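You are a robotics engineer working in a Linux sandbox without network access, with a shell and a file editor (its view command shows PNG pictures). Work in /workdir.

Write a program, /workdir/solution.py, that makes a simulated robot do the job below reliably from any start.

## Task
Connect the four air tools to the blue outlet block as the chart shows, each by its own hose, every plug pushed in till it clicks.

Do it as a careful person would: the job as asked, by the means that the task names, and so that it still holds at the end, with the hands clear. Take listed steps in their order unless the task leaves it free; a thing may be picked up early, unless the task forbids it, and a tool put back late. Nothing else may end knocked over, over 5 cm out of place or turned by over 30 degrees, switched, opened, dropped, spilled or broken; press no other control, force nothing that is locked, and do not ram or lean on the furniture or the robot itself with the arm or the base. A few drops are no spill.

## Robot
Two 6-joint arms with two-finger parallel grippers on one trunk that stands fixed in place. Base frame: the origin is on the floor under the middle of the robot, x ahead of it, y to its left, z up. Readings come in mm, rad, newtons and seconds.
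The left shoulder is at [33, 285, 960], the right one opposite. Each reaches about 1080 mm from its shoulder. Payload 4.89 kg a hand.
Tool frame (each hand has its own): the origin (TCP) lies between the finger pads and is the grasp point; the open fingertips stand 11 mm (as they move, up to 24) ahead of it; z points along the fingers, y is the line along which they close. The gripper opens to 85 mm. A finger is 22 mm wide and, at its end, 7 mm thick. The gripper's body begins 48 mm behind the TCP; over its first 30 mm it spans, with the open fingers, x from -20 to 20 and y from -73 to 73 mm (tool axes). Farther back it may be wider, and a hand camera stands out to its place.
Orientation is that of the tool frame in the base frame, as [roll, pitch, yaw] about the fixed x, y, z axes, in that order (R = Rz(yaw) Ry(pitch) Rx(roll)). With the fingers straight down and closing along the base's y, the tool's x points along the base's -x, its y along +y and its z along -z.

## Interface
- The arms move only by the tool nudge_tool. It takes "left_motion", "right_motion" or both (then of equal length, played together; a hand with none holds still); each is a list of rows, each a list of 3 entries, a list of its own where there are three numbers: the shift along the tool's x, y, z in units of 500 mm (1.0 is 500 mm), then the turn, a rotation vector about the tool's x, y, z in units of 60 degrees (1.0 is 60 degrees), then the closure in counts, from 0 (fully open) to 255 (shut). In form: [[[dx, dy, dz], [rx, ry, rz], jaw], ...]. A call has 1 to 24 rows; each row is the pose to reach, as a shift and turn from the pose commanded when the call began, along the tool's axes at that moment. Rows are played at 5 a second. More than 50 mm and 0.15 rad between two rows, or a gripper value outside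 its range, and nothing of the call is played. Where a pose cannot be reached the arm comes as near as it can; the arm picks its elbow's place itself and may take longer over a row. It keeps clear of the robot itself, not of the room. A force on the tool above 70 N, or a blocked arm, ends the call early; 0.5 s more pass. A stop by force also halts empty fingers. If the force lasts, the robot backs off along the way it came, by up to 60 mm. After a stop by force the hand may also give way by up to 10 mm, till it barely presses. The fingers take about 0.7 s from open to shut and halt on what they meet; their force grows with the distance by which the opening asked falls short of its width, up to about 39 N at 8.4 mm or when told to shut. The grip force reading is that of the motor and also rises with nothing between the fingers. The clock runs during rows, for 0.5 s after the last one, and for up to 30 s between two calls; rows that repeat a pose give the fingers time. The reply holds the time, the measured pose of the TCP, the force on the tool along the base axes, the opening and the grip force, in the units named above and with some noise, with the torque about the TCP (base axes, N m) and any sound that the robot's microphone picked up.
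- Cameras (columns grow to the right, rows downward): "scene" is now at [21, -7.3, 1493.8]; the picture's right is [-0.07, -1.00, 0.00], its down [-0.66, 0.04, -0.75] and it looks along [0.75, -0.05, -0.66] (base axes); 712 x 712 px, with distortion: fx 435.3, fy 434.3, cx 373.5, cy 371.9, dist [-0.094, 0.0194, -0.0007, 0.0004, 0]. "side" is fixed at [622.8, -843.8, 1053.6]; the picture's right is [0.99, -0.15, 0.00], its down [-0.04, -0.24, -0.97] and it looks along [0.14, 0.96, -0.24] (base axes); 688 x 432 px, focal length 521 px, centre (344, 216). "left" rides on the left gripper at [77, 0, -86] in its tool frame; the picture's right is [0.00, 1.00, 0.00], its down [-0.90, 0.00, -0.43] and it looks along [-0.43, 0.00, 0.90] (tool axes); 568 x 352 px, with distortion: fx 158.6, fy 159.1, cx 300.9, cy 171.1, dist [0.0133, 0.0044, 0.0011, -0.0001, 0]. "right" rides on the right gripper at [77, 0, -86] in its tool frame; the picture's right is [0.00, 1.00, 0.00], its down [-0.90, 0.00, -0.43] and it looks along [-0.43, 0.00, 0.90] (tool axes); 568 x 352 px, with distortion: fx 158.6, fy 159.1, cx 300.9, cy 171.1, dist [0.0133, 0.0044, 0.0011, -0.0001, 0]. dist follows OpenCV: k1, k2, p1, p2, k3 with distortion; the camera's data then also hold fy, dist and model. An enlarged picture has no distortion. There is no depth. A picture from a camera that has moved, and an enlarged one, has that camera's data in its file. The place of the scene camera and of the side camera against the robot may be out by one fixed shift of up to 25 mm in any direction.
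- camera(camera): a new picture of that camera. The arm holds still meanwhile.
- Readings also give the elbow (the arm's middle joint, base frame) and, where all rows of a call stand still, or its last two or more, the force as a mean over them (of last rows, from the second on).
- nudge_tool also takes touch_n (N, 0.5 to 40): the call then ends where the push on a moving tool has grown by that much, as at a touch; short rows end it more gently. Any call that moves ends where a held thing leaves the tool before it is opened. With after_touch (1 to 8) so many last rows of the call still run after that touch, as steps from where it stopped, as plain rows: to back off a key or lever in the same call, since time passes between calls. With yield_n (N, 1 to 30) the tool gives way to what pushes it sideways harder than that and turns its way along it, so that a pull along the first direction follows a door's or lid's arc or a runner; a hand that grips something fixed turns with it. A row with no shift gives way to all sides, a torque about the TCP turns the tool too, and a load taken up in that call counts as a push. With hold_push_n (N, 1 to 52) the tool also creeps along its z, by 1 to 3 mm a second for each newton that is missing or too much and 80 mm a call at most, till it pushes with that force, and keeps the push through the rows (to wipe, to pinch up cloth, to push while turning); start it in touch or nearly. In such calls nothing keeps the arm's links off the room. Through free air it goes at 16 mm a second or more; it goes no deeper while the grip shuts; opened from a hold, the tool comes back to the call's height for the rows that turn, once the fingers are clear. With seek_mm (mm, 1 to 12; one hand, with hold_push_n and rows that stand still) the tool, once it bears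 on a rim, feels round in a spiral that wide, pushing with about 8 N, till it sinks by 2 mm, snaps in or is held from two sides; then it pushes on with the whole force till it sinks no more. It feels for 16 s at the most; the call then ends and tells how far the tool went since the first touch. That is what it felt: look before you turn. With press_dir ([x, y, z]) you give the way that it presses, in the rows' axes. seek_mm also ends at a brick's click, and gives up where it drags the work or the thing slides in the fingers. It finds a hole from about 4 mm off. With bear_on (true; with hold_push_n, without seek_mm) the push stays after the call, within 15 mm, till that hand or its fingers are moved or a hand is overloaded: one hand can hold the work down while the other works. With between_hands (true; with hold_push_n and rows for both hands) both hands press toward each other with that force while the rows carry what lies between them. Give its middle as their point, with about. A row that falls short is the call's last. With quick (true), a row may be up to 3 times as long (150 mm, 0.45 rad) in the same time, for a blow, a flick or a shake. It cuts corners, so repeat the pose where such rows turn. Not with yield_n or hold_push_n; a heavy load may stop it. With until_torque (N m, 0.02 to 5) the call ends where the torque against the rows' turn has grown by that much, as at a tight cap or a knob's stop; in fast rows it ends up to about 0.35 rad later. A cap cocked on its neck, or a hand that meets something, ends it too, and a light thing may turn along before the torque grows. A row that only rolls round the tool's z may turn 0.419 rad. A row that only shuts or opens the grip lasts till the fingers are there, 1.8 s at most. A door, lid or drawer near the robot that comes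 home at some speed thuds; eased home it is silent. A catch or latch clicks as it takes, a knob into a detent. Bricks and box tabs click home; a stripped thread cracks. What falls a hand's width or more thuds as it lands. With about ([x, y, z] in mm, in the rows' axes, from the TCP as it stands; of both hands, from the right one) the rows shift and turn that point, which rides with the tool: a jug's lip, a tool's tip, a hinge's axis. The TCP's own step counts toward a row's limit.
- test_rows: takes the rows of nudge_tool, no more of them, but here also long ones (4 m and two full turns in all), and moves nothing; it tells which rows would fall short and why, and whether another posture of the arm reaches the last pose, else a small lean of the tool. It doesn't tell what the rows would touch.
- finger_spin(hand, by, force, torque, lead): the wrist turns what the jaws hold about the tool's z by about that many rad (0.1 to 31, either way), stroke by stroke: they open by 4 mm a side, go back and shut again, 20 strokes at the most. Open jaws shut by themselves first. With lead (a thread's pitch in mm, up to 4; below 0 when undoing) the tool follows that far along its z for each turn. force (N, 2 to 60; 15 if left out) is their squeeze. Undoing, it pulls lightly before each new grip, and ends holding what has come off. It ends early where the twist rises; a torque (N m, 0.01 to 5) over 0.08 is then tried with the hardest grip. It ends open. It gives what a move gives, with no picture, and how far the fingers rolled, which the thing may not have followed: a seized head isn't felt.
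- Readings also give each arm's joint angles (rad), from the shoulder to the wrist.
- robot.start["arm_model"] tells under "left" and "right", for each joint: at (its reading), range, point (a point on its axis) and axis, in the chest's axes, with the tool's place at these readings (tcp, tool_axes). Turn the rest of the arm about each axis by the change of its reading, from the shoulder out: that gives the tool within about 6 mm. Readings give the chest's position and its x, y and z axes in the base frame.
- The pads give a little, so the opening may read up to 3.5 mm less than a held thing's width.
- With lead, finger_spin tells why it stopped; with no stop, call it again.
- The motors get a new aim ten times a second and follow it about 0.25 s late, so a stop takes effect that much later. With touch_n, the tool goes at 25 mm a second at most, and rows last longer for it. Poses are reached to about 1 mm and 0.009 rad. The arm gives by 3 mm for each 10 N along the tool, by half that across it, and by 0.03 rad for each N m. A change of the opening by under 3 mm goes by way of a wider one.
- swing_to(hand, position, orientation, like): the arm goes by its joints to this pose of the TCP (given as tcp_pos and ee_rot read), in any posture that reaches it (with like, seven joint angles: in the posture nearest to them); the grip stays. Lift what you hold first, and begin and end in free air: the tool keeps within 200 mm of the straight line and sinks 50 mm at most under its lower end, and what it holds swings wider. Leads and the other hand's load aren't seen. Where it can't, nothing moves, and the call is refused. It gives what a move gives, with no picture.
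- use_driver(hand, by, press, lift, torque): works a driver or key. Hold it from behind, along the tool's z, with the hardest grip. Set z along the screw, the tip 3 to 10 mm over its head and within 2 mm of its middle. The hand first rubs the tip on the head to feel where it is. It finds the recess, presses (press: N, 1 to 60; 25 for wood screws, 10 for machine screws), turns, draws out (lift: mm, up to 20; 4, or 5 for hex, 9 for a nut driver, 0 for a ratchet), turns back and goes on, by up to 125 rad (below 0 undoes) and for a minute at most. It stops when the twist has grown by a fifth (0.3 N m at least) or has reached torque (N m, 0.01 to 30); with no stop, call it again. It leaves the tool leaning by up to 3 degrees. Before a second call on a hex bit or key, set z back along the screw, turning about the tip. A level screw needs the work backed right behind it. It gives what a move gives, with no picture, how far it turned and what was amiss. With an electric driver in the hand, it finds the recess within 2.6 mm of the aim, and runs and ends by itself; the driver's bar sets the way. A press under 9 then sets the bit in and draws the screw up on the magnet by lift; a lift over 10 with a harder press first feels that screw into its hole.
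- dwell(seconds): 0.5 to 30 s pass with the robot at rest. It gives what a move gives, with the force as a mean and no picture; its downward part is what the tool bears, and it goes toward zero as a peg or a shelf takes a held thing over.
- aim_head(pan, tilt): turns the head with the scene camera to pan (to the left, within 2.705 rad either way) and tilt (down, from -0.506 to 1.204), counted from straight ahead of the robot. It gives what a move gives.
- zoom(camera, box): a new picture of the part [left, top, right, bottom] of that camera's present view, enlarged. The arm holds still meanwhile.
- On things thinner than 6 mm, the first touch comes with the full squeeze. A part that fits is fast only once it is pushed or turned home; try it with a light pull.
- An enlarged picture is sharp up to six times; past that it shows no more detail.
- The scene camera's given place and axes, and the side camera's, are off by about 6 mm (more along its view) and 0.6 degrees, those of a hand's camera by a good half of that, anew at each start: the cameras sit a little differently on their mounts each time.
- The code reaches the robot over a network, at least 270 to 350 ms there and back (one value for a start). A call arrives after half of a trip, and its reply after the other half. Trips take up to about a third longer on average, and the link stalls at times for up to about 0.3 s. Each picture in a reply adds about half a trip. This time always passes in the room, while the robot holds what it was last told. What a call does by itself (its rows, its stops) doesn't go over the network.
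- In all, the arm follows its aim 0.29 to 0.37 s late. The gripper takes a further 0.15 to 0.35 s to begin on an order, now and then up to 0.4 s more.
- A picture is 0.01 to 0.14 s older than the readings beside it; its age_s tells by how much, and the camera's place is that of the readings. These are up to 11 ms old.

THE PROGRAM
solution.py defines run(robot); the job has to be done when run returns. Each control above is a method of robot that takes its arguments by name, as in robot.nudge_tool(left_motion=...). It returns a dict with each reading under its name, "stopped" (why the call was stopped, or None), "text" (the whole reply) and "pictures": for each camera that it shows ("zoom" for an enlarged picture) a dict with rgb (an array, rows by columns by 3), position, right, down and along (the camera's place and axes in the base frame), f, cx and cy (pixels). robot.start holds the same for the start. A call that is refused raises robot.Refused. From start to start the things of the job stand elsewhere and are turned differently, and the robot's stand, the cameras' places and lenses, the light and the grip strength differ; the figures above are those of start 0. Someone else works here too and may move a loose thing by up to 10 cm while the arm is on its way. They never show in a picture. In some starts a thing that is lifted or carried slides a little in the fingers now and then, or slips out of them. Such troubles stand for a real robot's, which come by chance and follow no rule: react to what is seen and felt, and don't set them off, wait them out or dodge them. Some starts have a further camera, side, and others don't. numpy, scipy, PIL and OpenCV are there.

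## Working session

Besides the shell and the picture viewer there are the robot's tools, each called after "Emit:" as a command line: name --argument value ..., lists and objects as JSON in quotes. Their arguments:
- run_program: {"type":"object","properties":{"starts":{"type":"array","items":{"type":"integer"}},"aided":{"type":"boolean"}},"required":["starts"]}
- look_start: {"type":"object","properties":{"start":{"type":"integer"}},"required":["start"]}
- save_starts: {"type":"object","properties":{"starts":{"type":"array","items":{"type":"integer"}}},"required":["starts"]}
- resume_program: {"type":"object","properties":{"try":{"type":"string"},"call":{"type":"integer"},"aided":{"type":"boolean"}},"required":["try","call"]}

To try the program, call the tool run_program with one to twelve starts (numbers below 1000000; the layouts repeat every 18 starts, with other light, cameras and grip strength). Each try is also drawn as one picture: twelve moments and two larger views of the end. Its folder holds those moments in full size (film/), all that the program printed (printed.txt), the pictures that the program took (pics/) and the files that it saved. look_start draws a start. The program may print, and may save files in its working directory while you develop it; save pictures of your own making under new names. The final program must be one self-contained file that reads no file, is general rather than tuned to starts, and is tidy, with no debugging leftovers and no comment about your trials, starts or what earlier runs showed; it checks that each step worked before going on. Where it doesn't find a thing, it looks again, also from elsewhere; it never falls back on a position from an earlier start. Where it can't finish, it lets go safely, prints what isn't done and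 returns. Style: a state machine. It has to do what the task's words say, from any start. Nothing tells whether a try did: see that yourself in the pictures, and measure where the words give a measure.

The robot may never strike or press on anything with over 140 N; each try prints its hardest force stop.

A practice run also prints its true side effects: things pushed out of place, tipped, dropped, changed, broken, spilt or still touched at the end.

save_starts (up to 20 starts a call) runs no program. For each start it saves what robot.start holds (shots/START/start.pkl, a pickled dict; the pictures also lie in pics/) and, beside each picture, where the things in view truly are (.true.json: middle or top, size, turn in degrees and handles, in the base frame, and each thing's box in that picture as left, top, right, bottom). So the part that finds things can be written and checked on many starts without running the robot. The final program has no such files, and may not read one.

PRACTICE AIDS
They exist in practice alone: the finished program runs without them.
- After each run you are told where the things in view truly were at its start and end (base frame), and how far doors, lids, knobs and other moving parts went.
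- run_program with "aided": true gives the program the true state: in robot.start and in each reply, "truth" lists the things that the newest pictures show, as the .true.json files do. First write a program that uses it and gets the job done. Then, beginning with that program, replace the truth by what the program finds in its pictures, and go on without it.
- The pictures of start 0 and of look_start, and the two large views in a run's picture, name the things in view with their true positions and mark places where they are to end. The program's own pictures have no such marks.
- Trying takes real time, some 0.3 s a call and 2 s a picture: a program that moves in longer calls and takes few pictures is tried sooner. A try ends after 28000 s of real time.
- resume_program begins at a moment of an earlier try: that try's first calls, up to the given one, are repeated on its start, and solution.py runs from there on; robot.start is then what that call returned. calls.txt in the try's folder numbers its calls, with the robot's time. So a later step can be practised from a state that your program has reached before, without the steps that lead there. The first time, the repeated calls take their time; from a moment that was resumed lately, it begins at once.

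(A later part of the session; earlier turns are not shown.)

View /workdir/dev/a.png

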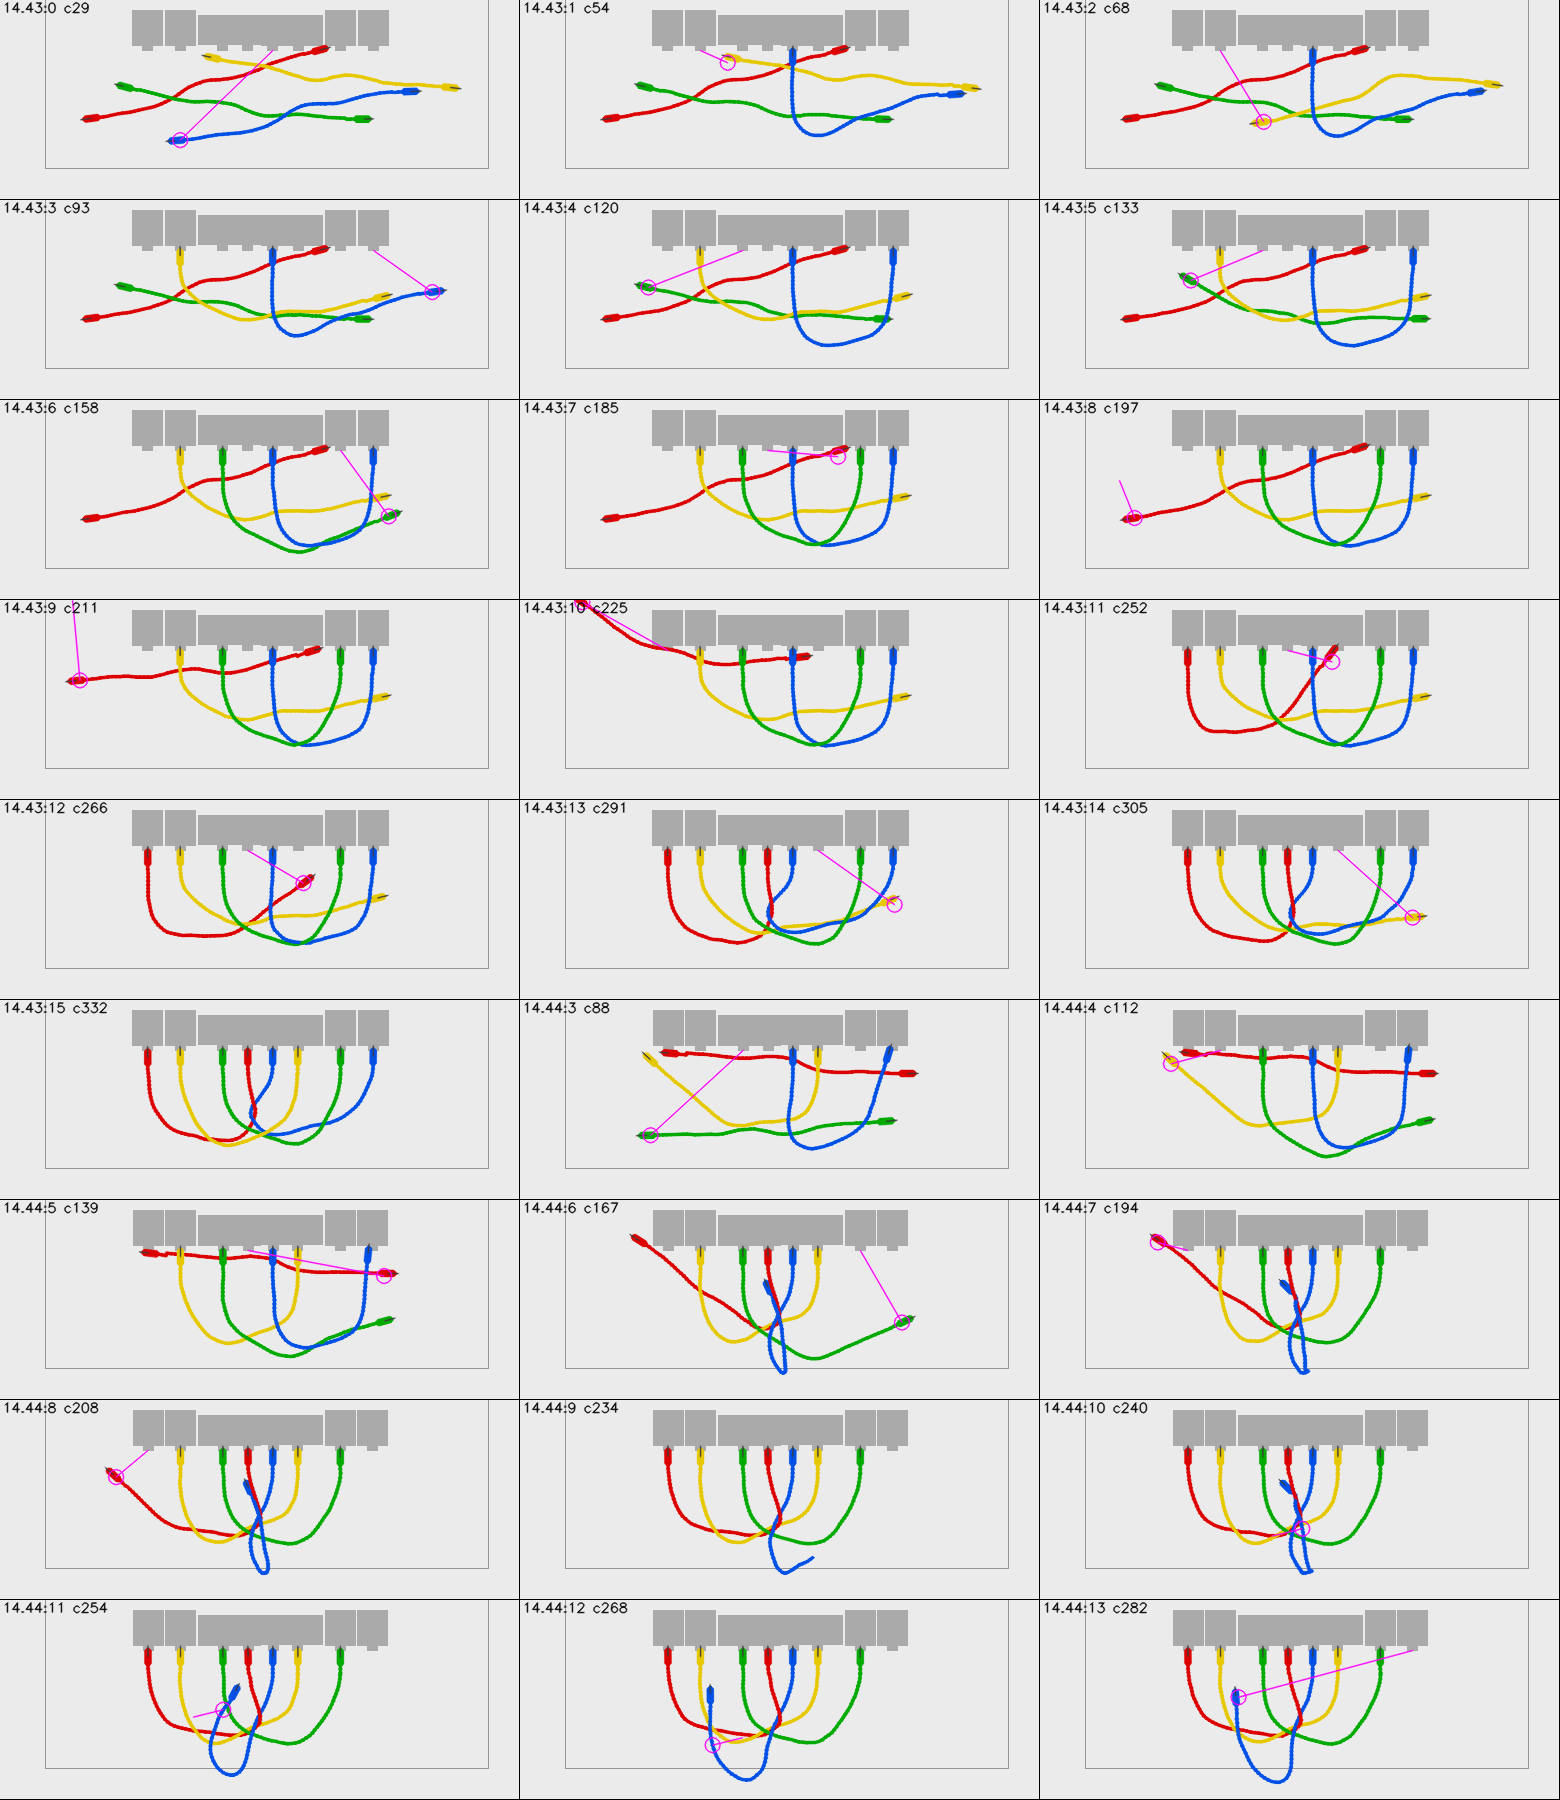

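```bash
cd /workdir; cp -r src old/src_014; wc -l src/*; cat src/10_head.py src/55_plan.py
```

```text
   84 src/10_head.py
  135 src/20_view.py
  125 src/30_row.py
  120 src/40_chart.py
  209 src/50_hoses.py
  410 src/55_plan.py
  136 src/60_body.py
  358 src/70_job.py
 1577 total
"""Connect four air tools to the outlet block, each by its own hose, as the chart shows.

The program is a state machine (class Job).  It finds the row of couplers, reads the
chart and the labels, and calibrates the hand cameras on the couplers' holes.  Then it
repeats: survey the hoses, pick one plug, carry it, push it in till it snaps, try it
with a light pull.  A plug that the fingers cannot get at is first drawn to a free place.

Lengths are in mm, angles in rad, forces in N, all in the base frame unless said otherwise.
"""
import functools
import itertools
import math
from collections import Counter
from dataclasses import dataclass, replace

import cv2
import numpy as np
from scipy.optimize import least_squares, linear_sum_assignment
from scipy.spatial import cKDTree
from scipy.spatial.transform import Rotation

UP = np.array([0.0, 0.0, 1.0])
SIDE = {"left": 1, "right": -1}
HUE = {"red": 1.0, "yellow": 56.0, "green": 141.0, "blue": 225.0}
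VIVID = {"red": 0.42, "yellow": 0.5, "green": 0.32, "blue": 0.43}
BRASS_HUE = 42.0

# The row of couplers: their places along it, from left to right, and their size.
COUPLER_OFFSETS = np.array([225.5, 160.5, 75.0, 25.0, -25.0, -75.0, -160.5, -225.5])
OUTLETS, TOOLS = [2, 3, 4, 5], [0, 1, 6, 7]
COUPLER_HEIGHT, HOLE_WIDTH = 44.0, 8.0
# The part of the bench that things may lie on: how far it goes before the holes, and to either side.
BENCH_FRONT, BENCH_SIDE = 235.0, 430.0

# A hose and its plugs.  A plug's centre is where its coloured boot meets its hexagon.
HOSE_LENGTH, HOSE_RADIUS = 440.0, 3.0
PLUG_RADIUS, NOSE_AHEAD, SHOULDER_AHEAD = 7.0, 22.0, 12.0
CONE_BEHIND, BOOT_BEHIND = 13.0, 21.0
TRACE_STEP = 8.0
# How far a hose's free plug can lie from the spot before the coupler that it is in.
TAUT_CHORD = 405.0

# The gripper: its openings, and its half widths (the gap aside) at some heights over the tips.
TIP_AHEAD = 24.0
FULL_GAP, MOUTH_GAP, PLUG_GAP, HOSE_GAP = 85.0, 30.0, 21.0, 14.0
PROFILE_HEIGHT = [0.0, 7.0, 8.0, 38.0, 44.0, 50.0, 82.0]
PROFILE_X = [11.0, 11.0, 11.0, 11.0, 16.0, 17.0, 21.0]
PROFILE_Y = [7.0, 7.0, 13.5, 13.5, 26.5, 35.0, 61.0]
# Grips on a plug, the best first: how far behind its centre, the hand's lean (degrees), and how far
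# the fingertips stay short of the bench.  Only the firm ones will do for pushing it in.
FIRM_GRIPS = [(7, 0, 0), (7, 15, 0), (7, -15, 0), (12, 0, 0), (7, 0, 3.5), (12, 15, 0), (12, -15, 0), (12, 0, 3.5)]
LIGHT_GRIPS = [(behind, lean, short) for lean, short in ((0, 0), (15, 0), (-15, 0), (0, 3.5), (0, 7), (22, 0), (-22, 0),
                                                        (15, 3.5), (-15, 3.5), (30, 0), (-30, 0))
               for behind in (0, 7, 14, -7)]

# The arms: a wrist's links, the longest useful stretch of upper arm and forearm, and N per mm of give.
WRIST_BEHIND, WRIST_ASIDE, WRIST_LINK = 242.0, 134.0, 100.0
STRETCH, ROLL_LIMIT, STIFFNESS = 796.0, 2.85, 3.3
TILTS = np.radians([0.0, 6.0, 12.0])

# Heights over the bench for a carried plug and an empty hand; a nose's distance from its hole before the push.
CARRY_HEIGHT, TRAVEL_HEIGHT, STAND_OFF = 72.0, 125.0, 14.0


def heading_vector(yaw, pitch=0.0):
    """Unit vectors of these headings and rises."""
    yaw, pitch = np.broadcast_arrays(yaw, pitch)
    return np.stack([np.cos(yaw) * np.cos(pitch), np.sin(yaw) * np.cos(pitch), np.sin(pitch)], -1)


def corners(*spans):
    """The corners of a box, as one array for each coordinate."""
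    return np.array(list(itertools.product(*spans)), float).T


def unit(vector):
    return vector / (np.linalg.norm(vector, axis=-1, keepdims=True) + 1e-12)


def wrap(angle, middle=0.0):
    """The same angle, within half a turn of middle."""
    return (angle - middle + math.pi) % (2 * math.pi) - math.pi + middle


# ---------------------------------------------------------------------------------------
# Poses and grips
# ---------------------------------------------------------------------------------------

@dataclass
class Pose:
    """A place of the TCP.  The hand faces along yaw, its camera behind; its tips are tilted ahead and lean left."""

    tcp: np.ndarray
    yaw: float = 0.0
    tilt: float = 0.0
    lean: float = 0.0

    def axes(self):
        """The tool's x, y and z axes, as rows."""
        return Rotation.from_euler("ZXY", [self.yaw, self.lean, math.pi - self.tilt]).as_matrix().T

    @property
    def angles(self):
        return np.array([self.yaw, self.tilt, self.lean])

    def shifted(self, shift):
        return replace(self, tcp=self.tcp + shift)

    def at_height(self, z):
        return self.shifted((z - self.tcp[2]) * UP)

    def backed(self, distance):
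        return self.shifted(-distance * self.axes[2])

    def toward(self, other, part):
        return Pose(self.tcp + part * (other.tcp - self.tcp), *(self.angles + part * (other.angles - self.angles)))


@dataclass
class Hold:
    """How a plug or hose sits in a hand: its place in the tool frame, and the tilt at which it is level."""

    hand: str
    place: np.ndarray
    tilt: float

    @classmethod
    def deepest(cls, hand, radius, ahead=0.0, tilt=0.0, lean=0.0):
        """The hold in which the shut fingers just reach what a thing of this radius lies on."""
        depth = TIP_AHEAD - (radius - (radius + PROFILE_Y[0]) * abs(math.sin(lean))) / math.cos(lean)
        offset = [ahead + depth * math.sin(tilt), 0.0, -depth * math.cos(tilt) - PROFILE_X[0] * math.sin(tilt)]
        return cls(hand, Pose(np.zeros(3), 0.0, tilt).axes @ offset, tilt)

    def pose_for(self, point, yaw, pitch=0.0, lean=0.0):
        """The hand's pose that has the held thing at this point."""
        pose = Pose(point, wrap(yaw, -0.25 * SIDE[self.hand]), self.tilt + pitch, lean)
        return pose.shifted(-self.place @ pose.axes)

    def plug_at(self, pose):
        return Plug(pose.tcp + self.place @ pose.axes, pose.yaw, pose.tilt - self.tilt)


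@dataclass
class Task:
    """A grip, come to with the fingers open by gap, for the sake of a hose's first plug and its coupler.

    A firm grip takes the plug to the coupler, a light one to a free place.  With a path, the hose is drawn along that.
    """

    hose: Hose
    coupler: int
    hold: Hold
    grip: Pose
    gap: float
    firm: bool = False
    path: list = None

    @property
    def on_plug(self):
        return self.gap > HOSE_GAP

    @property
    def in_mouth(self):
        """Whether the plug's nose is in the coupler already."""
        return self.hose.seats[0] is not None


def balls(points, radius):
    return np.column_stack([points, np.full(len(points), radius)])


def hose_balls(hose, skip=range(0)):
    """A hose and its plugs as balls (x, y, z, radius), but for some numbers along its line."""
    line = np.repeat(hose.line, 2, axis=0)
    line = (line[1:] + line[:-1]) / 2
    parts = [balls(line[[k // 2 not in skip for k in range(len(line))]], HOSE_RADIUS)]
    parts += [balls(plug.points(), PLUG_RADIUS + 0.5)
              for plug, index in zip(hose.plugs, (0, len(hose.line) - 1)) if plug.seen and index not in skip]
    return np.vstack(parts)


def clearance(pose, gap, obstacles):
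    """The room between these balls and a gripper that comes along its fingers to this pose."""
    local, radius = (obstacles[:, :3] - pose.tcp) @ pose.axes.T, obstacles[:, 3]
    height = TIP_AHEAD - local[:, 2]
    x = np.abs(local[:, 0]) - np.interp(height, PROFILE_HEIGHT, PROFILE_X)
    y = np.abs(local[:, 1]) - np.interp(height, PROFILE_HEIGHT, PROFILE_Y) - gap / 2
    return (np.maximum(np.hypot(np.maximum(x, 0), np.maximum(y, 0)), -height) - radius).min(initial=100.0)


def within(obstacles, point, distance):
    return obstacles[np.linalg.norm(obstacles[:, :2] - point[:2], axis=1) < distance]


def settled(plug, bench):
    """The plug; level and on the bench, if the pictures say so as nearly as they can."""
    if plug.centre[2] < bench + PLUG_RADIUS + 4:
        return replace(plug, centre=np.r_[plug.centre[:2], bench + PLUG_RADIUS], pitch=0.0)
    return plug


def dragged(line, shifts):
    """For each shift of a line's last point, where the line then lies (seen from above).  Its last part is stiff."""
    points = np.repeat(line[None, :, :2], len(shifts), axis=0)
    stiff = max(len(line) - 11, 0)
    for _ in range(12):
        points[:, stiff:] += shifts[:, None, :2] / 12
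        for k in range(stiff - 1, -1, -1):
            points[:, k] = points[:, k + 1] + math.dist(*line[k:k + 2, :2]) * unit(points[:, k] - points[:, k + 1])
    return points


# ---------------------------------------------------------------------------------------
# Planning
# ---------------------------------------------------------------------------------------

class Planner:
    """Chooses what to do next with the hoses as they were last seen."""

    def __init__(self, row, shoulders, connections, hoses):
        self.row, self.shoulders, self.connections, self.hoses = row, shoulders, connections, hoses
        self.solid = balls(row.solid(), 3.0)

    def reaches(self, hand, pose):
        along = pose.axes[2]
        wrist = pose.tcp - WRIST_BEHIND * along - self.shoulders[hand]
        swing = math.atan2(wrist[1], wrist[0]) + SIDE[hand] * math.asin(WRIST_ASIDE / math.hypot(*wrist[:2]))
        outward = heading_vector(swing)
        link = unit(np.cross(heading_vector(swing + math.pi / 2), along))
        arm = wrist - math.copysign(WRIST_LINK, link @ outward) * link
        return math.hypot(arm @ outward, arm[2]) < STRETCH and abs(pose.yaw - swing) < ROLL_LIMIT

    def others(self, hose):
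        return [other for other in self.hoses if other.colour != hose.colour]

    def rigid(self, hose):
        """What doesn't give way to the fingers: the fixtures, and the plugs in them but for this hose's first."""
        plugs = [plug for other in self.hoses for plug, seat in zip(other.plugs, other.seats)
                 if seat is not None and plug is not hose.plugs[0]]
        return np.vstack([self.solid, *(balls(plug.points() - back * plug.axis, PLUG_RADIUS + 1)
                                        for plug in plugs for back in (0, 16))])

    def limp(self, hose, skip):
        """What does give way: all the hoses, but for a stretch of this one."""
        return np.vstack([hose_balls(hose, skip), *map(hose_balls, self.others(hose))])

    def coupler_for(self, hose):
        """The coupler for a hose's first plug: the one it is in, the one still free, or the one on its side."""
        couplers = self.connections[hose.colour]
        if hose.seats[0] is not None:
            return hose.seats[0]
        if hose.seats[1] is not None:
            return next(k for k in couplers if k != hose.seats[1])
        first, last = self.row.local(hose.line[[0, -1]])[:, 1]
        return couplers[0] if first > last else couplers[1]

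    # Getting hold of a plug ------------------------------------------------------------

    def reaching_holds(self, plug, behind, lean=0.0, coupler=None):
        """The holds and poses in which one hand reaches this plug and that coupler, the handiest first."""
        left = plug.centre[1] + self.row.holes[coupler][1] if coupler is not None else plug.centre[1]
        for tilt, hand in itertools.product(TILTS, sorted(SIDE, key=lambda hand: -SIDE[hand] * left)):
            hold = Hold.deepest(hand, PLUG_RADIUS, behind, tilt, lean)
            poses = [hold.pose_for(plug.centre, plug.yaw, plug.pitch, lean)]
            if coupler is not None:
                poses.append(hold.pose_for(self.row.holes[coupler], self.row.yaw))
            if all(self.reaches(hand, pose) and self.reaches(hand, pose.backed(70)) for pose in poses):
                yield hold, poses[0]

    def plug_task(self, hose, plug, rigid, limp, kinds=(True, False)):
        """The best task in which the fingers get at a hose's first plug, lying like this among these things; or None."""
        coupler = self.coupler_for(hose)
        rigid, limp = within(rigid, plug.centre, 130), within(limp, plug.centre, 90)
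        for firm in kinds:
            for behind, lean, short in FIRM_GRIPS if firm else LIGHT_GRIPS:
                lean = math.radians(lean)
                upright = Hold.deepest("left", PLUG_RADIUS, behind, 0.0, lean).pose_for(plug.centre, plug.yaw, plug.pitch, lean)
                if clearance(upright.backed(short), PLUG_GAP, limp) > 0.5:
                    for hold, grip in self.reaching_holds(plug, behind, lean, coupler if firm else None):
                        if clearance(grip, PLUG_GAP, rigid) > 1:
                            return Task(hose, coupler, hold, grip, PLUG_GAP, firm)
                        break
        return None

    def taking_task(self, hose):
        """The task that takes a hose's first plug where it lies, or pushes it home if it is in its coupler; or None."""
        plug = hose.plugs[0]
        if hose.seats[0] is not None:
            holds = self.reaching_holds(replace(plug, yaw=self.row.yaw, pitch=0.0), FIRM_GRIPS[0][0])
            return next((Task(hose, hose.seats[0], hold, grip, MOUTH_GAP, True) for hold, grip in holds), None)
        if not plug.seen or abs(plug.pitch) > 0.6:
            return None
        return self.plug_task(hose, settled(plug, self.row.bench), self.rigid(hose), self.limp(hose, range(20)))

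    def way_out(self, task, grip, z):
        """The poses that draw a gripped plug out from under other things and bring it to z, in front of the couplers."""
        heading, way, rigid = heading_vector(grip.yaw), [grip], self.rigid(task.hose)
        cover = np.vstack([rigid, self.limp(task.hose, range(20))])
        cover = cKDTree(cover[cover[:, 2] > task.hold.plug_at(grip).centre[2] + 4, :2])
        for _ in range(6):
            nose = task.hold.plug_at(way[-1]).points()[4:] + 7 * heading
            back = way[-1].shifted(-8 * heading)
            if cover.query(nose[:, :2])[0].min() > 9 or clearance(back, 2 * PLUG_RADIUS, rigid) < 2:
                break
            way.append(back)
        lifted = way[-1].backed(max(z - grip.tcp[2], 10.0))
        ahead = max(self.row.local(task.hold.plug_at(lifted).centre)[0] + 50, 0.0) * self.row.axes[0]
        return [*(pose.shifted(1.5 * UP) for pose in way[1:]), lifted, lifted.shifted(-ahead).at_height(z)]

    # Making room -------------------------------------------------------------------------

    def freedom(self, hose, places):
        """How good these places are for a hose's first plug to lie at."""
        limp = self.limp(hose, range(len(hose.line) - 25))
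        to_limp, to_rigid = (cKDTree(things[:, :2]).query(places[:, :2])[0] for things in (limp, self.rigid(hose)))
        return (1.5 * np.minimum(to_limp, 35) + 0.7 * np.minimum(to_rigid, 60) + np.minimum(self.row.inset(places), 65)
                - np.maximum(self.row.local(places)[:, 0] + 20, 0))

    def tether(self, hose, index, points):
        """How much hose is to spare when its point of this number is at these points and its far plug stays."""
        far = max(len(hose.line) - 6, 0)
        return 0.92 * TRACE_STEP * (far - index) - np.linalg.norm(points - hose.line[far], axis=-1)

    def laying_path(self, task, start):
        """The poses that lay a task's plug, carried at this pose, at a free place nearby where it can be gripped well."""
        row, hose, hold = self.row, task.hose, task.hold
        seated, held = hose.seats[1] is not None, hold.plug_at(start).centre
        places = row.point(*corners(np.arange(-170, -29, 10), np.arange(-380, 381, 10)), PLUG_RADIUS)
        ways = unit((places - (hose.line[-20:][0] if seated else hose.line[-1])) * [1, 1, 0])
        spare = self.tether(hose, 0, places)
        merit = (self.freedom(hose, places) - 0.2 * np.linalg.norm((places - held)[:, :2], axis=1)
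                 - 0.1 * np.abs(spare) - 1000 * (seated & (spare < 0)))
        rigid, limp, choices = self.rigid(hose), self.limp(hose, range(len(hose.line) - 25)), []
        for index in np.argsort(-merit)[:60]:
            plug = Plug(places[index], math.atan2(ways[index, 1], ways[index, 0]))
            spot = hold.pose_for(plug.centre, plug.yaw)
            if self.reaches(hold.hand, spot) and clearance(spot, PLUG_GAP + 4, rigid) > 1:
                choices.append([spot.at_height(start.tcp[2]), spot])
                if self.plug_task(hose, plug, rigid, limp, (True,)):
                    return choices[-1]
        spot = hold.pose_for(row.point(-90, row.local(held)[1], PLUG_RADIUS), row.yaw)
        return choices[0] if choices else [spot.at_height(start.tcp[2]), spot]

    def hose_grips(self, hose):
        """Where the fingers get at a hose, from its first plug on: the number along its line, and the task's grip."""
        rigid, coupler, index = self.rigid(hose), self.coupler_for(hose), 4
        while index < len(hose.line) - (12 if hose.seats[1] is not None else 5):
            way = unit(hose.line[index - 1] - hose.line[index + 1])
            point = hose.line[index] - UP * np.clip(hose.line[index, 2] - self.row.bench - HOSE_RADIUS, 0, 3)
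            limp = self.limp(hose, range(index - 6, index + 7))
            hands = sorted(SIDE, key=lambda hand: -SIDE[hand] * point[1])
            for hand, turn in itertools.product(hands, (0.0, math.pi)):
                hold = Hold.deepest(hand, HOSE_RADIUS)
                grip = hold.pose_for(point, math.atan2(way[1], way[0]) + turn)
                if (abs(way[2]) < 0.45 and self.row.inset(point) > 5 and self.reaches(hand, grip.backed(30))
                        and clearance(grip, HOSE_GAP, limp) > 1.5 and clearance(grip, HOSE_GAP, rigid) > 2):
                    yield index, Task(hose, coupler, hold, grip, HOSE_GAP)
                    index += 1 + index // 4
                    break
            index += 1
        if hose.seats[1] is None and (task := self.taking_task(hose.from_end(1))):
            yield len(hose.line) - 1, replace(task, hose=hose, coupler=coupler, firm=False)

    def drawings(self, index, task):
        """Some good ways to draw a hose, gripped at this number, low over the bench to free its plug: (merit, task)."""
        row, hose, grip = self.row, task.hose, task.grip
        shifts = corners(*[np.arange(-180, 181, 15)] * 2, (0,)).T
        lines = dragged(hose.line[:index + 1], shifts)
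        places = np.column_stack([lines[:, 0], np.full(len(lines), row.bench + PLUG_RADIUS)])
        lengths = np.linalg.norm(shifts, axis=1)
        pushed = unit(shifts) @ unit(hose.line[index - 2] - hose.line[index])
        spare = self.tether(hose, index, hose.line[index] + shifts)
        limp = self.limp(hose, range(len(hose.line)))
        swept = grip.tcp[:2] + shifts[:, None, :2] * np.linspace(0, 1, 12)[:, None]
        met = cKDTree(limp[limp[:, 2] > grip.tcp[2] - 8, :2]).query(swept)[0] < 16
        merit = (self.freedom(hose, places) - 0.2 * lengths - 0.05 * TRACE_STEP * min(index, 30)
                 - 0.5 * np.where(met.any(1), lengths * (1 - met.argmax(1) / 12), 0.0))
        if hose.seats[1] is None:
            merit -= np.maximum(55 - row.inset(hose.line[-1] + shifts), 0)
        else:
            merit -= 0.2 * np.maximum(spare - self.tether(hose, index, hose.line[index]), 0)
        useful = ((np.linalg.norm((places - hose.line[0])[:, :2], axis=1) > 28) & ((pushed < 0.1) | (index < 10))
                  & (row.inset(grip.tcp + shifts) > 50) & ((spare > 0) | (hose.seats[1] is None)))
        rigid, limp = within(self.rigid(hose), grip.tcp, 350), self.limp(hose, range(max(index, 20)))
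        for k in np.flatnonzero(useful)[np.argsort(-merit[useful])[:10]]:
            path = [grip.shifted(part * shifts[k]) for part in np.linspace(0, 1, 6)]
            if (self.reaches(task.hold.hand, path[-1].backed(40))
                    and all(clearance(pose, task.gap, rigid) > 1 for pose in path)):
                way = lines[k, 0] - lines[k, 2]
                after = self.plug_task(hose, Plug(places[k], math.atan2(way[1], way[0])), self.rigid(hose), limp)
                yield (merit[k] + (40 + 25 * after.firm if after else 0),
                       replace(task, path=[path[0].backed(18), path[-1].backed(18), path[-1]]))

    def drawing_task(self, hose, spurned):
        """A task that draws a hose till its first plug lies free, passing over so many better ones; or None."""
        choices = [max(self.drawings(index, task), key=lambda choice: choice[0], default=None)
                   for index, task in self.hose_grips(hose)]
        choices = sorted(filter(None, choices), key=lambda choice: -choice[0])
        return choices[spurned % len(choices)][1] if choices else None

    # The order of the work ---------------------------------------------------------------

    def foreseen(self, hose):
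        """Roughly how a hose will lie once its first plug is connected."""
        row, coupler, far = self.row, self.coupler_for(hose), hose.plugs[1]
        near = row.point(-SHOULDER_AHEAD, row.offsets[coupler], COUPLER_HEIGHT)
        if hose.seats[1] is None:
            slack = TAUT_CHORD - math.dist(far.centre[:2], row.point(-60, row.offsets[coupler], 0)[:2])
            outward = unit((hose.line[-1] - hose.line[-20:][0]) * [1, 1, 0])
            far = replace(far, centre=far.centre + min(slack, 0.42 * slack) * outward)
        bulges, t = np.arange(0, 400, 10)[:, None, None] * row.axes[0], np.linspace(0, 1, 60)[:, None]
        bends = near - bulges, (near if hose.seats[1] is None else far.centre) - bulges
        lines = (1 - t) ** 3 * near + 3 * (1 - t) * t * ((1 - t) * bends[0] + t * bends[1]) + t ** 3 * far.centre
        line = lines[np.abs(np.linalg.norm(np.diff(lines, axis=1), axis=2).sum(1) - HOSE_LENGTH - 30).argmin()]
        far = replace(far, yaw=math.atan2(*(line[-1] - line[-2])[1::-1]))
        return Hose(hose.colour, line, [Plug(near, row.yaw), far], [coupler, hose.seats[1]])

    def hindrance(self, hose, other):
        """How much trouble another hose makes when a hose's first plug is to be connected."""
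        row = self.row
        (_, left, _), (_, far, _) = row.local(hose.line[[0, -1]])
        goal = row.offsets[self.coupler_for(hose)]
        trouble = np.interp(np.linalg.norm((other.line - hose.line[0])[:, :2], axis=1).min(), [10, 50], [1.0, 0.0])
        for leg in (row.offsets[seat] for seat in other.seats if seat is not None):
            if (left - leg) * (goal - leg) < 0 and (left - leg) * (far - leg) < 0:
                trouble += 0.004 * abs(goal - leg)  # The hose gets hooked round the other one.
        return trouble

    def upset(self, hose, other):
        """How risky it is to lift a hose's first plug with regard to another hose that may lie on top of it."""
        apart, nearest = cKDTree(hose.line[:, :2]).query(other.line[:, :2])
        loose = [plug.centre for plug, seat in zip(other.plugs, other.seats) if seat is None]
        if not loose or not np.any((apart < 7) & (other.line[:, 2] > hose.line[nearest, 2] + 2)):
            return 0.0
        return len(loose) * np.interp(self.row.inset(np.array(loose)).min(), [45, 110], [0.9, 0.1])

    def outlook(self, ends):
        """For each of these loose ends, the least trouble that the rest of the job makes if it is connected first."""
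        @functools.cache
        def lying(coupler, done):
            """The hose that belongs to this coupler, that end first, once those of its couplers are done."""
            hose = ends[coupler]
            if not done:
                return hose
            if coupler not in done:
                return self.foreseen(hose.from_end(1)).from_end(1)
            return self.foreseen(lying(coupler, done - {coupler}))

        @functools.cache
        def own_trouble(coupler, done):
            hose, inset = lying(coupler, done), self.row.inset(lying(coupler, done | {coupler}).line).min()
            trouble = np.interp(inset, [-10, 30], [0.4, 0.0])
            if done:
                task = self.plug_task(hose, settled(hose.plugs[0], self.row.bench), self.solid, self.solid[:0])
                trouble += 0.6 if task is None else 0.3 * (not task.firm)
            return trouble

        @functools.cache
        def pair_trouble(coupler, done, other, other_done):
            pair = lying(coupler, done), lying(other, other_done)
            return self.hindrance(*pair) + (0.0 if done or other_done else self.upset(*pair))

        @functools.cache
        def trouble(coupler, done):
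            def of(k):
                return done.intersection(self.connections[ends[k].colour])

            rest = [k for k in loose if k not in done and k != coupler]
            others = {ends[k].colour: k for k in ends if ends[k].colour != ends[coupler].colour}.values()
            waiting = [self.row.inset(lying(k, of(k)).line[0]) for k in rest]
            return (own_trouble(coupler, of(coupler)) + np.interp(waiting, [10, 25, 50], [2.0, 0.3, 0.0]).sum()
                    + sum(pair_trouble(coupler, of(coupler), k, of(k)) for k in others)
                    + 0.95 * min((trouble(k, done | {coupler}) for k in rest), default=0.0))

        loose = [k for k in ends if ends[k].seats[0] is None]
        return {k: trouble(k, frozenset()) for k in loose}

    def next_task(self, clicked, setbacks, moves):
        """The best task, given the finished couplers and how often each other plug failed or was moved; or None."""
        ends = {self.coupler_for(hose): hose for whole in self.hoses for hose in (whole, whole.from_end(1))}
        tasks = {k: self.taking_task(hose) for k, hose in ends.items() if k not in clicked}
        for task in tasks.values():
            if task and task.in_mouth:
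                return task
        costs = {k: cost + 0.4 * max(setbacks[k] + moves[k] - 2, 0) + (0.2 * (not tasks[k].firm) if tasks[k] else 0.6)
                 for k, cost in self.outlook(ends).items()}
        for k in sorted(costs, key=costs.get):
            stuck = setbacks[k] >= 2 * (moves[k] + 1)
            if task := (None if stuck else tasks[k]) or self.drawing_task(ends[k], (setbacks[k] + moves[k]) // 3) or tasks[k]:
                return task
        return None
```

```bash
cd /workdir; cat src/70_job.py
```

```text
# ---------------------------------------------------------------------------------------
# The job
# ---------------------------------------------------------------------------------------

class Job:
    """The state machine.  Each state is a method that returns the next state, or None at the end."""

    MOST_TASKS = 45

    # Where a camera looks at the couplers from: how far to its side it aims, the hand's yaw and tilt,
    # the camera's distance and rise (degrees), and half the width that it takes in.
    CALIBRATION_VIEWS = [(130, 0, 35, 270, 38, 150), (170, 45, 20, 200, 50, 90),
                         (170, 0, 0, 180, 60, 110), (170, -45, 20, 200, 50, 90)]
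    # Where a camera looks at the hoses from, in the row's frame, and the hand's tilt (degrees).
    SURVEY_VIEWS = [(-150, 195, 300, 0), (-330, 300, 260, 25)]
    # How these places change when a look is repeated.
    OTHER_PLACES = [(0, 0, 0), (-30, 45, 30), (20, -20, 70), (-60, 10, 110)]

    def __init__(self, robot):
        self.body = Body(robot)
        self.row = self.connections = self.planner = None
        self.task = self.target = self.tare = None
        self.calibrated, self.views = False, []
        self.clicked, self.seat_gaps = set(), {}
        self.looks, self.setbacks, self.moves = Counter(), Counter(), Counter()
        self.tasks = 0

    def run(self):
        state = self.find_row
        while state:
            try:
                state = state()
            except self.body.robot.Refused as refusal:
                print("Refused:", refusal)
                state = None if state == self.finish else self.finish

    def again(self, state, most):
        """The same state once more, or the end if it has had that many looks."""
        self.looks[state.__name__] += 1
        return state if self.looks[state.__name__] < most else self.finish

    # Finding things ----------------------------------------------------------------------

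    def find_row(self):
        """Find the outlet block with the head's camera, and from it the row of couplers."""
        body, look = self.body, self.looks["find_row"]
        body.move({hand: [self.parked(hand)] for hand in SIDE})
        if look:
            body.call("aim_head", pan=[0.0, 0.3, -0.3][look % 3], tilt=[0.72, 0.55, 0.9][look // 3])
        for box in block_candidates(body.look("scene")):
            view = body.zoom("scene", box + [-8, -14, 8, 8])
            self.row = row_from_outlets(view)
            if self.row:
                return self.read_chart
        return self.again(self.find_row, 9)

    def read_chart(self):
        """Read the chart and the labels: with the head's camera, and failing that with the hands'."""
        body, row, look = self.body, self.row, self.looks["read_chart"]
        if look >= 2 and not self.calibrated:
            return self.calibrate
        labels = {}
        for group in (TOOLS[:2], OUTLETS, TOOLS[2:]):
            left = row.offsets[group]
            camera = self.viewpoint(look, row.point(-90, left.mean(), 230), 15)
            view = body.zoom_on(camera, row.point(*corners((0, 80), (left.max() + 50, left.min() - 50), (30, 80))))
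            labels.update(dict.fromkeys(group, view))
        camera = self.viewpoint(look, row.point(-220, 120 * (-1) ** look, 260), 50)
        half = 330 + 60 * (look % 2)
        chart = body.zoom_on(camera, row.point(*corners((120, 300), (-half, half), (30, 260))))
        self.connections = read_connections(chart.upright(), labels, row)
        if self.connections is None:
            return self.again(self.read_chart, 6)
        print("Couplers for each hose, counted from the left:", self.connections)
        return self.survey if self.calibrated else self.calibrate

    def viewpoint(self, look, eye, tilt):
        """The head's camera for the first two looks; after that a hand's, brought to this eye point."""
        if look < 2:
            return "scene"
        hand = "left" if eye[1] > 0 else "right"
        self.travel(hand, self.body.camera_pose(hand, eye + 20 * (look - 2) * UP, self.row.yaw, math.radians(tilt)))
        return hand

    def calibrate(self):
        """Fit the row and the hand cameras' mounts to the holes, seen from several sides."""
        body, row = self.body, self.row
        change = self.OTHER_PLACES[self.looks["calibrate"]]
        for left, yaw, tilt, distance, rise, half in self.CALIBRATION_VIEWS:
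            poses = {}
            for hand, side in SIDE.items():
                heading = row.yaw + side * math.radians(yaw)
                eye = (row.point(change[0], side * (left + abs(change[1])), COUPLER_HEIGHT)
                       - distance * heading_vector(heading, -math.radians(rise)))
                poses[hand] = [body.camera_pose(hand, eye, heading, math.radians(tilt))]
            body.move(poses, rest=2)
            for hand, side in SIDE.items():
                box = corners((-15, 15), (side * left - half, side * left + half), (25, 60))
                self.views.append((hand, body.zoom_on(hand, row.point(*box))))
        sightings = match_holes(row, self.views)
        for tolerance in (3.0, 0.8, 0.8):
            if min(sum(sighting[0] == hand for sighting in sightings) for hand in SIDE) < 7:
                return self.again(self.calibrate, 3)
            fitted, mounts, errors = adjust(row, sightings)
            sightings = list(itertools.compress(sightings, errors < tolerance))
        self.row, self.calibrated = fitted, True
        body.mount.update(mounts)
        return self.survey if self.connections else self.read_chart

    def survey(self):
        """Look at all the hoses from four places."""
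        body, row = self.body, self.row
        change = self.OTHER_PLACES[self.looks["survey"] % len(self.OTHER_PLACES)]
        sights = []
        for *place, tilt in self.SURVEY_VIEWS:
            ahead, left, height = np.add(place, change)
            body.move({hand: [body.camera_pose(hand, row.point(ahead, side * left, height), row.yaw, math.radians(tilt))]
                       for hand, side in SIDE.items()}, rest=1, gaps=dict.fromkeys(SIDE, FULL_GAP))
            for hand, side in SIDE.items():
                sights.append(Sight(body.zoom_on(hand, row.point(*corners((-240, 20), (-side * 50, side * 470), (0,))))))
        hoses = [find_hose(sights, row, colour, couplers) for colour, couplers in self.connections.items()]
        self.planner = Planner(row, body.shoulders, self.connections, [hose for hose in hoses if hose])
        return self.choose

    def choose(self):
        """Pick the next task.  Where a hose wasn't seen whole, look from elsewhere first."""
        hoses = self.planner.hoses
        if self.count_seated() == len(COUPLER_OFFSETS) or self.tasks == self.MOST_TASKS:
            return self.finish
        doubtful = sum(hose.whole for hose in hoses) < len(self.connections)
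        if doubtful and self.looks["survey"] == 0:
            return self.again(self.survey, 5)
        self.task = self.planner.next_task(self.clicked, self.setbacks, self.moves)
        if self.task is None:
            return self.again(self.survey, 5)
        self.looks["survey"] = 0
        self.tasks += 1
        return self.approach

    def count_seated(self):
        """How many clicked plugs are seen as deep as when first seen.  Those that have come out are struck off."""
        count = 0
        for hose in self.planner.hoses:
            gaps = {seat: -SHOULDER_AHEAD - self.row.local(plug.centre)[0] for seat, plug in zip(hose.seats, hose.plugs)}
            for coupler in self.clicked.intersection(self.connections[hose.colour]):
                if coupler in gaps and gaps[coupler] < self.seat_gaps.setdefault(coupler, min(gaps[coupler], 1.8)) + 1.2:
                    count += 1
                elif coupler in gaps or hose.whole:
                    self.clicked.remove(coupler)
        return count

    # Handling a plug ---------------------------------------------------------------------

    def approach(self):
        """Hover over the plug or hose, and see that it still lies there."""
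        body, task, row = self.body, self.task, self.row
        hand, colour = task.hold.hand, task.hose.colour
        if not self.travel(hand, task.grip.backed(55), task.gap):
            return self.fail("the hand met something on its way")
        self.target = expected = task.hold.plug_at(task.grip)
        sight = Sight(body.zoom_round(hand, expected.centre, 42))
        if not task.on_plug:
            across = expected.centre + np.outer(np.arange(-3, 4), task.grip.axes[1])
            there = sight.view.sample(sight.share[colour], across).max() > 0.5
            return self.take if there else self.fail("it isn't where it was")
        plug = fit_plug([sight], colour, expected, [3.0, 2.5, 0.5, 0.12, 0.02], row.bench)
        if plug.quality < 0.3 or math.dist(plug.centre, expected.centre) > 6:
            return self.fail("the plug isn't where it was")
        if not task.in_mouth:
            self.target = replace(expected, centre=np.r_[plug.centre[:2], expected.centre[2]], yaw=plug.yaw)
            task.grip = task.hold.pose_for(self.target.centre, plug.yaw, expected.pitch, task.grip.lean)
        return self.take

    def take(self):
        """Go down till the fingertips feel the bench or what lies on it, and close them."""
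        body, task = self.body, self.task
        hand, grip, along = task.hold.hand, task.grip, task.grip.axes[2]
        self.tare = body.force(hand)
        body.take_over(hand)
        body.move({hand: [grip.backed(30), grip.backed(-2.5)]}, step=5.0, touch_n=8.0)
        body.take_over(hand)
        short = ((grip.tcp - body.aim[hand].tcp) @ along + max(body.push_along(hand, along, self.tare), 0.0) / STIFFNESS
                 - (task.gap / 2 - PLUG_RADIUS) * abs(math.tan(grip.lean)))
        if short > (8.0 if task.on_plug else 2.5):
            return self.fail("the fingers landed on something")
        body.move({hand: [grip.backed(short + 0.5 * (short > 3))]}, rest=1)
        body.move({hand: [body.aim[hand]]}, rest=2, gaps={hand: 0.0})
        if not self.holding():
            return self.fail("the fingers didn't close on it alone")
        tcp, axes = body.measured(hand)
        task.hold = replace(task.hold, place=axes @ (self.target.centre + 0.7 * UP - tcp) * [1, 0, 1])
        if task.path or task.in_mouth:
            return self.push if task.in_mouth else self.lay_down
        deep = TIP_AHEAD - task.hold.place[2] > 2.5 or self.moves[task.coupler] > 1
        return self.carry if task.firm and deep else self.set_aside

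    def holding(self):
        low, high = (11.0, 17.5) if self.task.on_plug else (1.5, 7.5)
        return low < self.body.gap(self.task.hold.hand) < high

    def set_aside(self):
        """Lift a plug that is only lightly held, to lay it where it can be gripped well."""
        task = self.task
        way = self.planner.way_out(task, self.body.aim[task.hold.hand], self.above_hole().tcp[2])
        task.path = [*way, *self.planner.laying_path(task, way[-1])]
        return self.lay_down

    def before_hole(self, distance):
        """The pose that has the held plug's nose this far in front of its hole."""
        centre = self.row.holes[self.task.coupler] - (NOSE_AHEAD + distance) * self.row.axes[0]
        return self.task.hold.pose_for(centre + 0.3 * UP, self.row.yaw)

    def above_hole(self):
        return self.before_hole(STAND_OFF + 4).shifted((CARRY_HEIGHT - COUPLER_HEIGHT) * UP)

    def carry(self):
        """Lift the plug and bring it in front of its coupler."""
        body, task = self.body, self.task
        above, goal = self.above_hole(), self.before_hole(STAND_OFF)
        path = [*self.planner.way_out(task, body.aim[task.hold.hand], above.tcp[2]), above, above.toward(goal, 0.7), goal]
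        arrived = body.move({task.hold.hand: path}, step=20.0, rest=2)
        if not self.holding():
            return self.fail("the plug slipped out")
        return self.line_up if arrived else self.fail("the hand met something on its way")

    def line_up(self):
        """See how the plug sits in the fingers, and set its nose before the hole."""
        body, task = self.body, self.task
        hand = task.hold.hand
        pose = body.pose(hand)
        expected = task.hold.plug_at(pose)
        sight = Sight(body.zoom_round(hand, expected.centre, 32), dim=0.1)
        plug = fit_plug([sight], task.hose.colour, expected, [2.0, 0.7, 0.3, 0.02, 0.02], self.row.bench)
        if not plug.seen or math.dist(plug.centre, expected.centre) > 5:
            return self.put_back("the plug has shifted in the fingers")
        task.hold = replace(task.hold, place=pose.axes @ ((plug.centre + expected.centre) / 2 - pose.tcp))
        self.tare = body.force(hand)
        return self.push if body.settle(hand, self.before_hole(5)) else self.put_back("the coupler is out of reach")

    def depth(self):
        """How far the nose is in its hole, if the plug hasn't slid in the fingers."""
        return (self.body.measured(self.task.hold.hand)[0] - self.before_hole(0).tcp) @ self.row.axes[0]

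    def advance(self, distance, line):
        """Push on by one step along the line through this point, giving way a little sideways.  Returns the push."""
        body, hand, way = self.body, self.task.hold.hand, self.row.axes[0]
        give = 0.25 * (body.force(hand) - self.tare) + 0.6 * (line - body.measured(hand)[0])
        give = np.clip(give - (give @ way) * way, -2.0, 2.0)
        body.move({hand: [body.aim[hand].shifted(distance * way + give)]}, step=3.0, rest=2)
        return body.push_along(hand, way, self.tare)

    def push(self):
        """Push the plug in till it snaps and meets its stop; if it bears on the rim instead, feel for the hole."""
        body, task = self.body, self.task
        hand, line, body.sounds = task.hold.hand, self.before_hole(0).tcp, ""
        latched = task.in_mouth and task.coupler in self.seat_gaps
        entered, sought, last = task.in_mouth, False, 16.0
        push = self.advance(max(-self.depth(), 2.0), line)
        for _ in range(18):
            if not self.holding():
                return self.fail("the plug slipped out")
            if "snap" in body.sounds:
                last = min(last, self.depth() + 2.5)
            if push > (17.0 if "snap" in body.sounds else 26.0) or self.depth() > last:
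                break
            entered = entered or (self.depth() > 3.5 and push < 14)
            if push > 11 and self.depth() < 2 and not entered:
                if sought:
                    break
                body.move({hand: [body.aim[hand]]}, rest=2, hold_push_n=10.0, seek_mm=6.0,
                          press_dir=(body.aim_axes[hand] @ self.row.axes[0]).tolist())
                body.take_over(hand)
                sought, line = True, body.aim[hand].tcp
            push = self.advance(2.2, line)
        if latched:
            self.seat_gaps[task.coupler] += 0.2
        if latched or "snap" in body.sounds:
            return self.try_pull
        if not entered or (task.in_mouth and self.setbacks[task.coupler] % 2 == 0):
            return self.put_back("the plug doesn't go in")
        body.press(hand, self.row.axes[0], self.tare, -2.0, 5.0)
        return self.fail("the plug didn't snap in")

    def try_pull(self):
        """Pull lightly on the plug; if it stays in, let it go."""
        body, hand, way = self.body, self.task.hold.hand, self.row.axes[0]
        body.press(hand, way, self.tare, -2.0, 8.0)
        seated = body.measured(hand)[0]
        held = body.press(hand, way, self.tare, -6.5, -1.8)
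        if not held or "pop" in body.sounds or (seated - body.measured(hand)[0]) @ way > 3:
            return self.put_back("the plug came out again")
        self.clicked.add(self.task.coupler)
        print(f"The {self.task.hose.colour} hose has clicked into coupler {self.task.coupler}.")
        return self.withdraw

    def put_back(self, why):
        """Draw the held plug back from the coupler, to lay it down and take it afresh."""
        body, task = self.body, self.task
        self.note_setback(why)
        body.move({task.hold.hand: [self.before_hole(STAND_OFF + 4)]}, step=6.0)
        above = self.above_hole()
        task.path = [above, *self.planner.laying_path(task, above)]
        return self.lay_down

    def lay_down(self):
        """Carry what the hand holds along the task's path, and set it on the bench."""
        body, task = self.body, self.task
        hand, (*way, spot) = task.hold.hand, task.path
        self.moves[task.coupler] += 1
        body.move({hand: way}, step=16.0)
        body.move({hand: [spot]}, step=5.0, touch_n=6.0)
        return self.withdraw

    def note_setback(self, why):
        print(f"The {self.task.hose.colour} hose: {why}.")
        self.setbacks[self.task.coupler] += 1

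    def fail(self, why):
        self.note_setback(why)
        return self.withdraw

    def withdraw(self):
        """Open the fingers a little and lift the hand clear."""
        self.let_go(self.task.hold.hand)
        return self.survey

    def finish(self):
        """Take the hands away, and say what is left undone."""
        if self.task:
            self.let_go(self.task.hold.hand)
        self.body.move({hand: [self.parked(hand)] for hand in SIDE}, gaps=dict.fromkeys(SIDE, FULL_GAP))
        if self.planner is None:
            print("Nothing is connected: the couplers or the chart could not be made out.")
        for colour, couplers in (self.connections or {}).items():
            missing = sorted(set(couplers) - self.clicked)
            print(f"The {colour} hose " + (f"is NOT in couplers {missing}." if missing else "is connected."))

    # Moves that several states share -----------------------------------------------------

    def parked(self, hand):
        return Pose(self.body.shoulders[hand] + [500.0, 40.0 * SIDE[hand], 130.0])

    def travel(self, hand, goal, gap=FULL_GAP):
        """Bring an empty hand to a pose from above, while the other one makes room."""
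        other = next(name for name in SIDE if name != hand)
        above = goal.at_height(max(goal.tcp[2], self.row.bench + TRAVEL_HEIGHT))
        return self.body.move({hand: [above, goal], other: [self.parked(other)]}, rest=1, gaps={hand: gap})

    def let_go(self, hand):
        body = self.body
        shut = body.gap_asked[hand] == 0
        lifted = body.aim[hand].backed(30)
        body.move({hand: [lifted, lifted.at_height(max(lifted.tcp[2], self.row.bench + TRAVEL_HEIGHT))]}, step=25.0,
                  wait=5 * shut, gaps={hand: max(self.task.gap, body.gap(hand) + 8)} if shut else None)


def run(robot):
    Job(robot).run()
```

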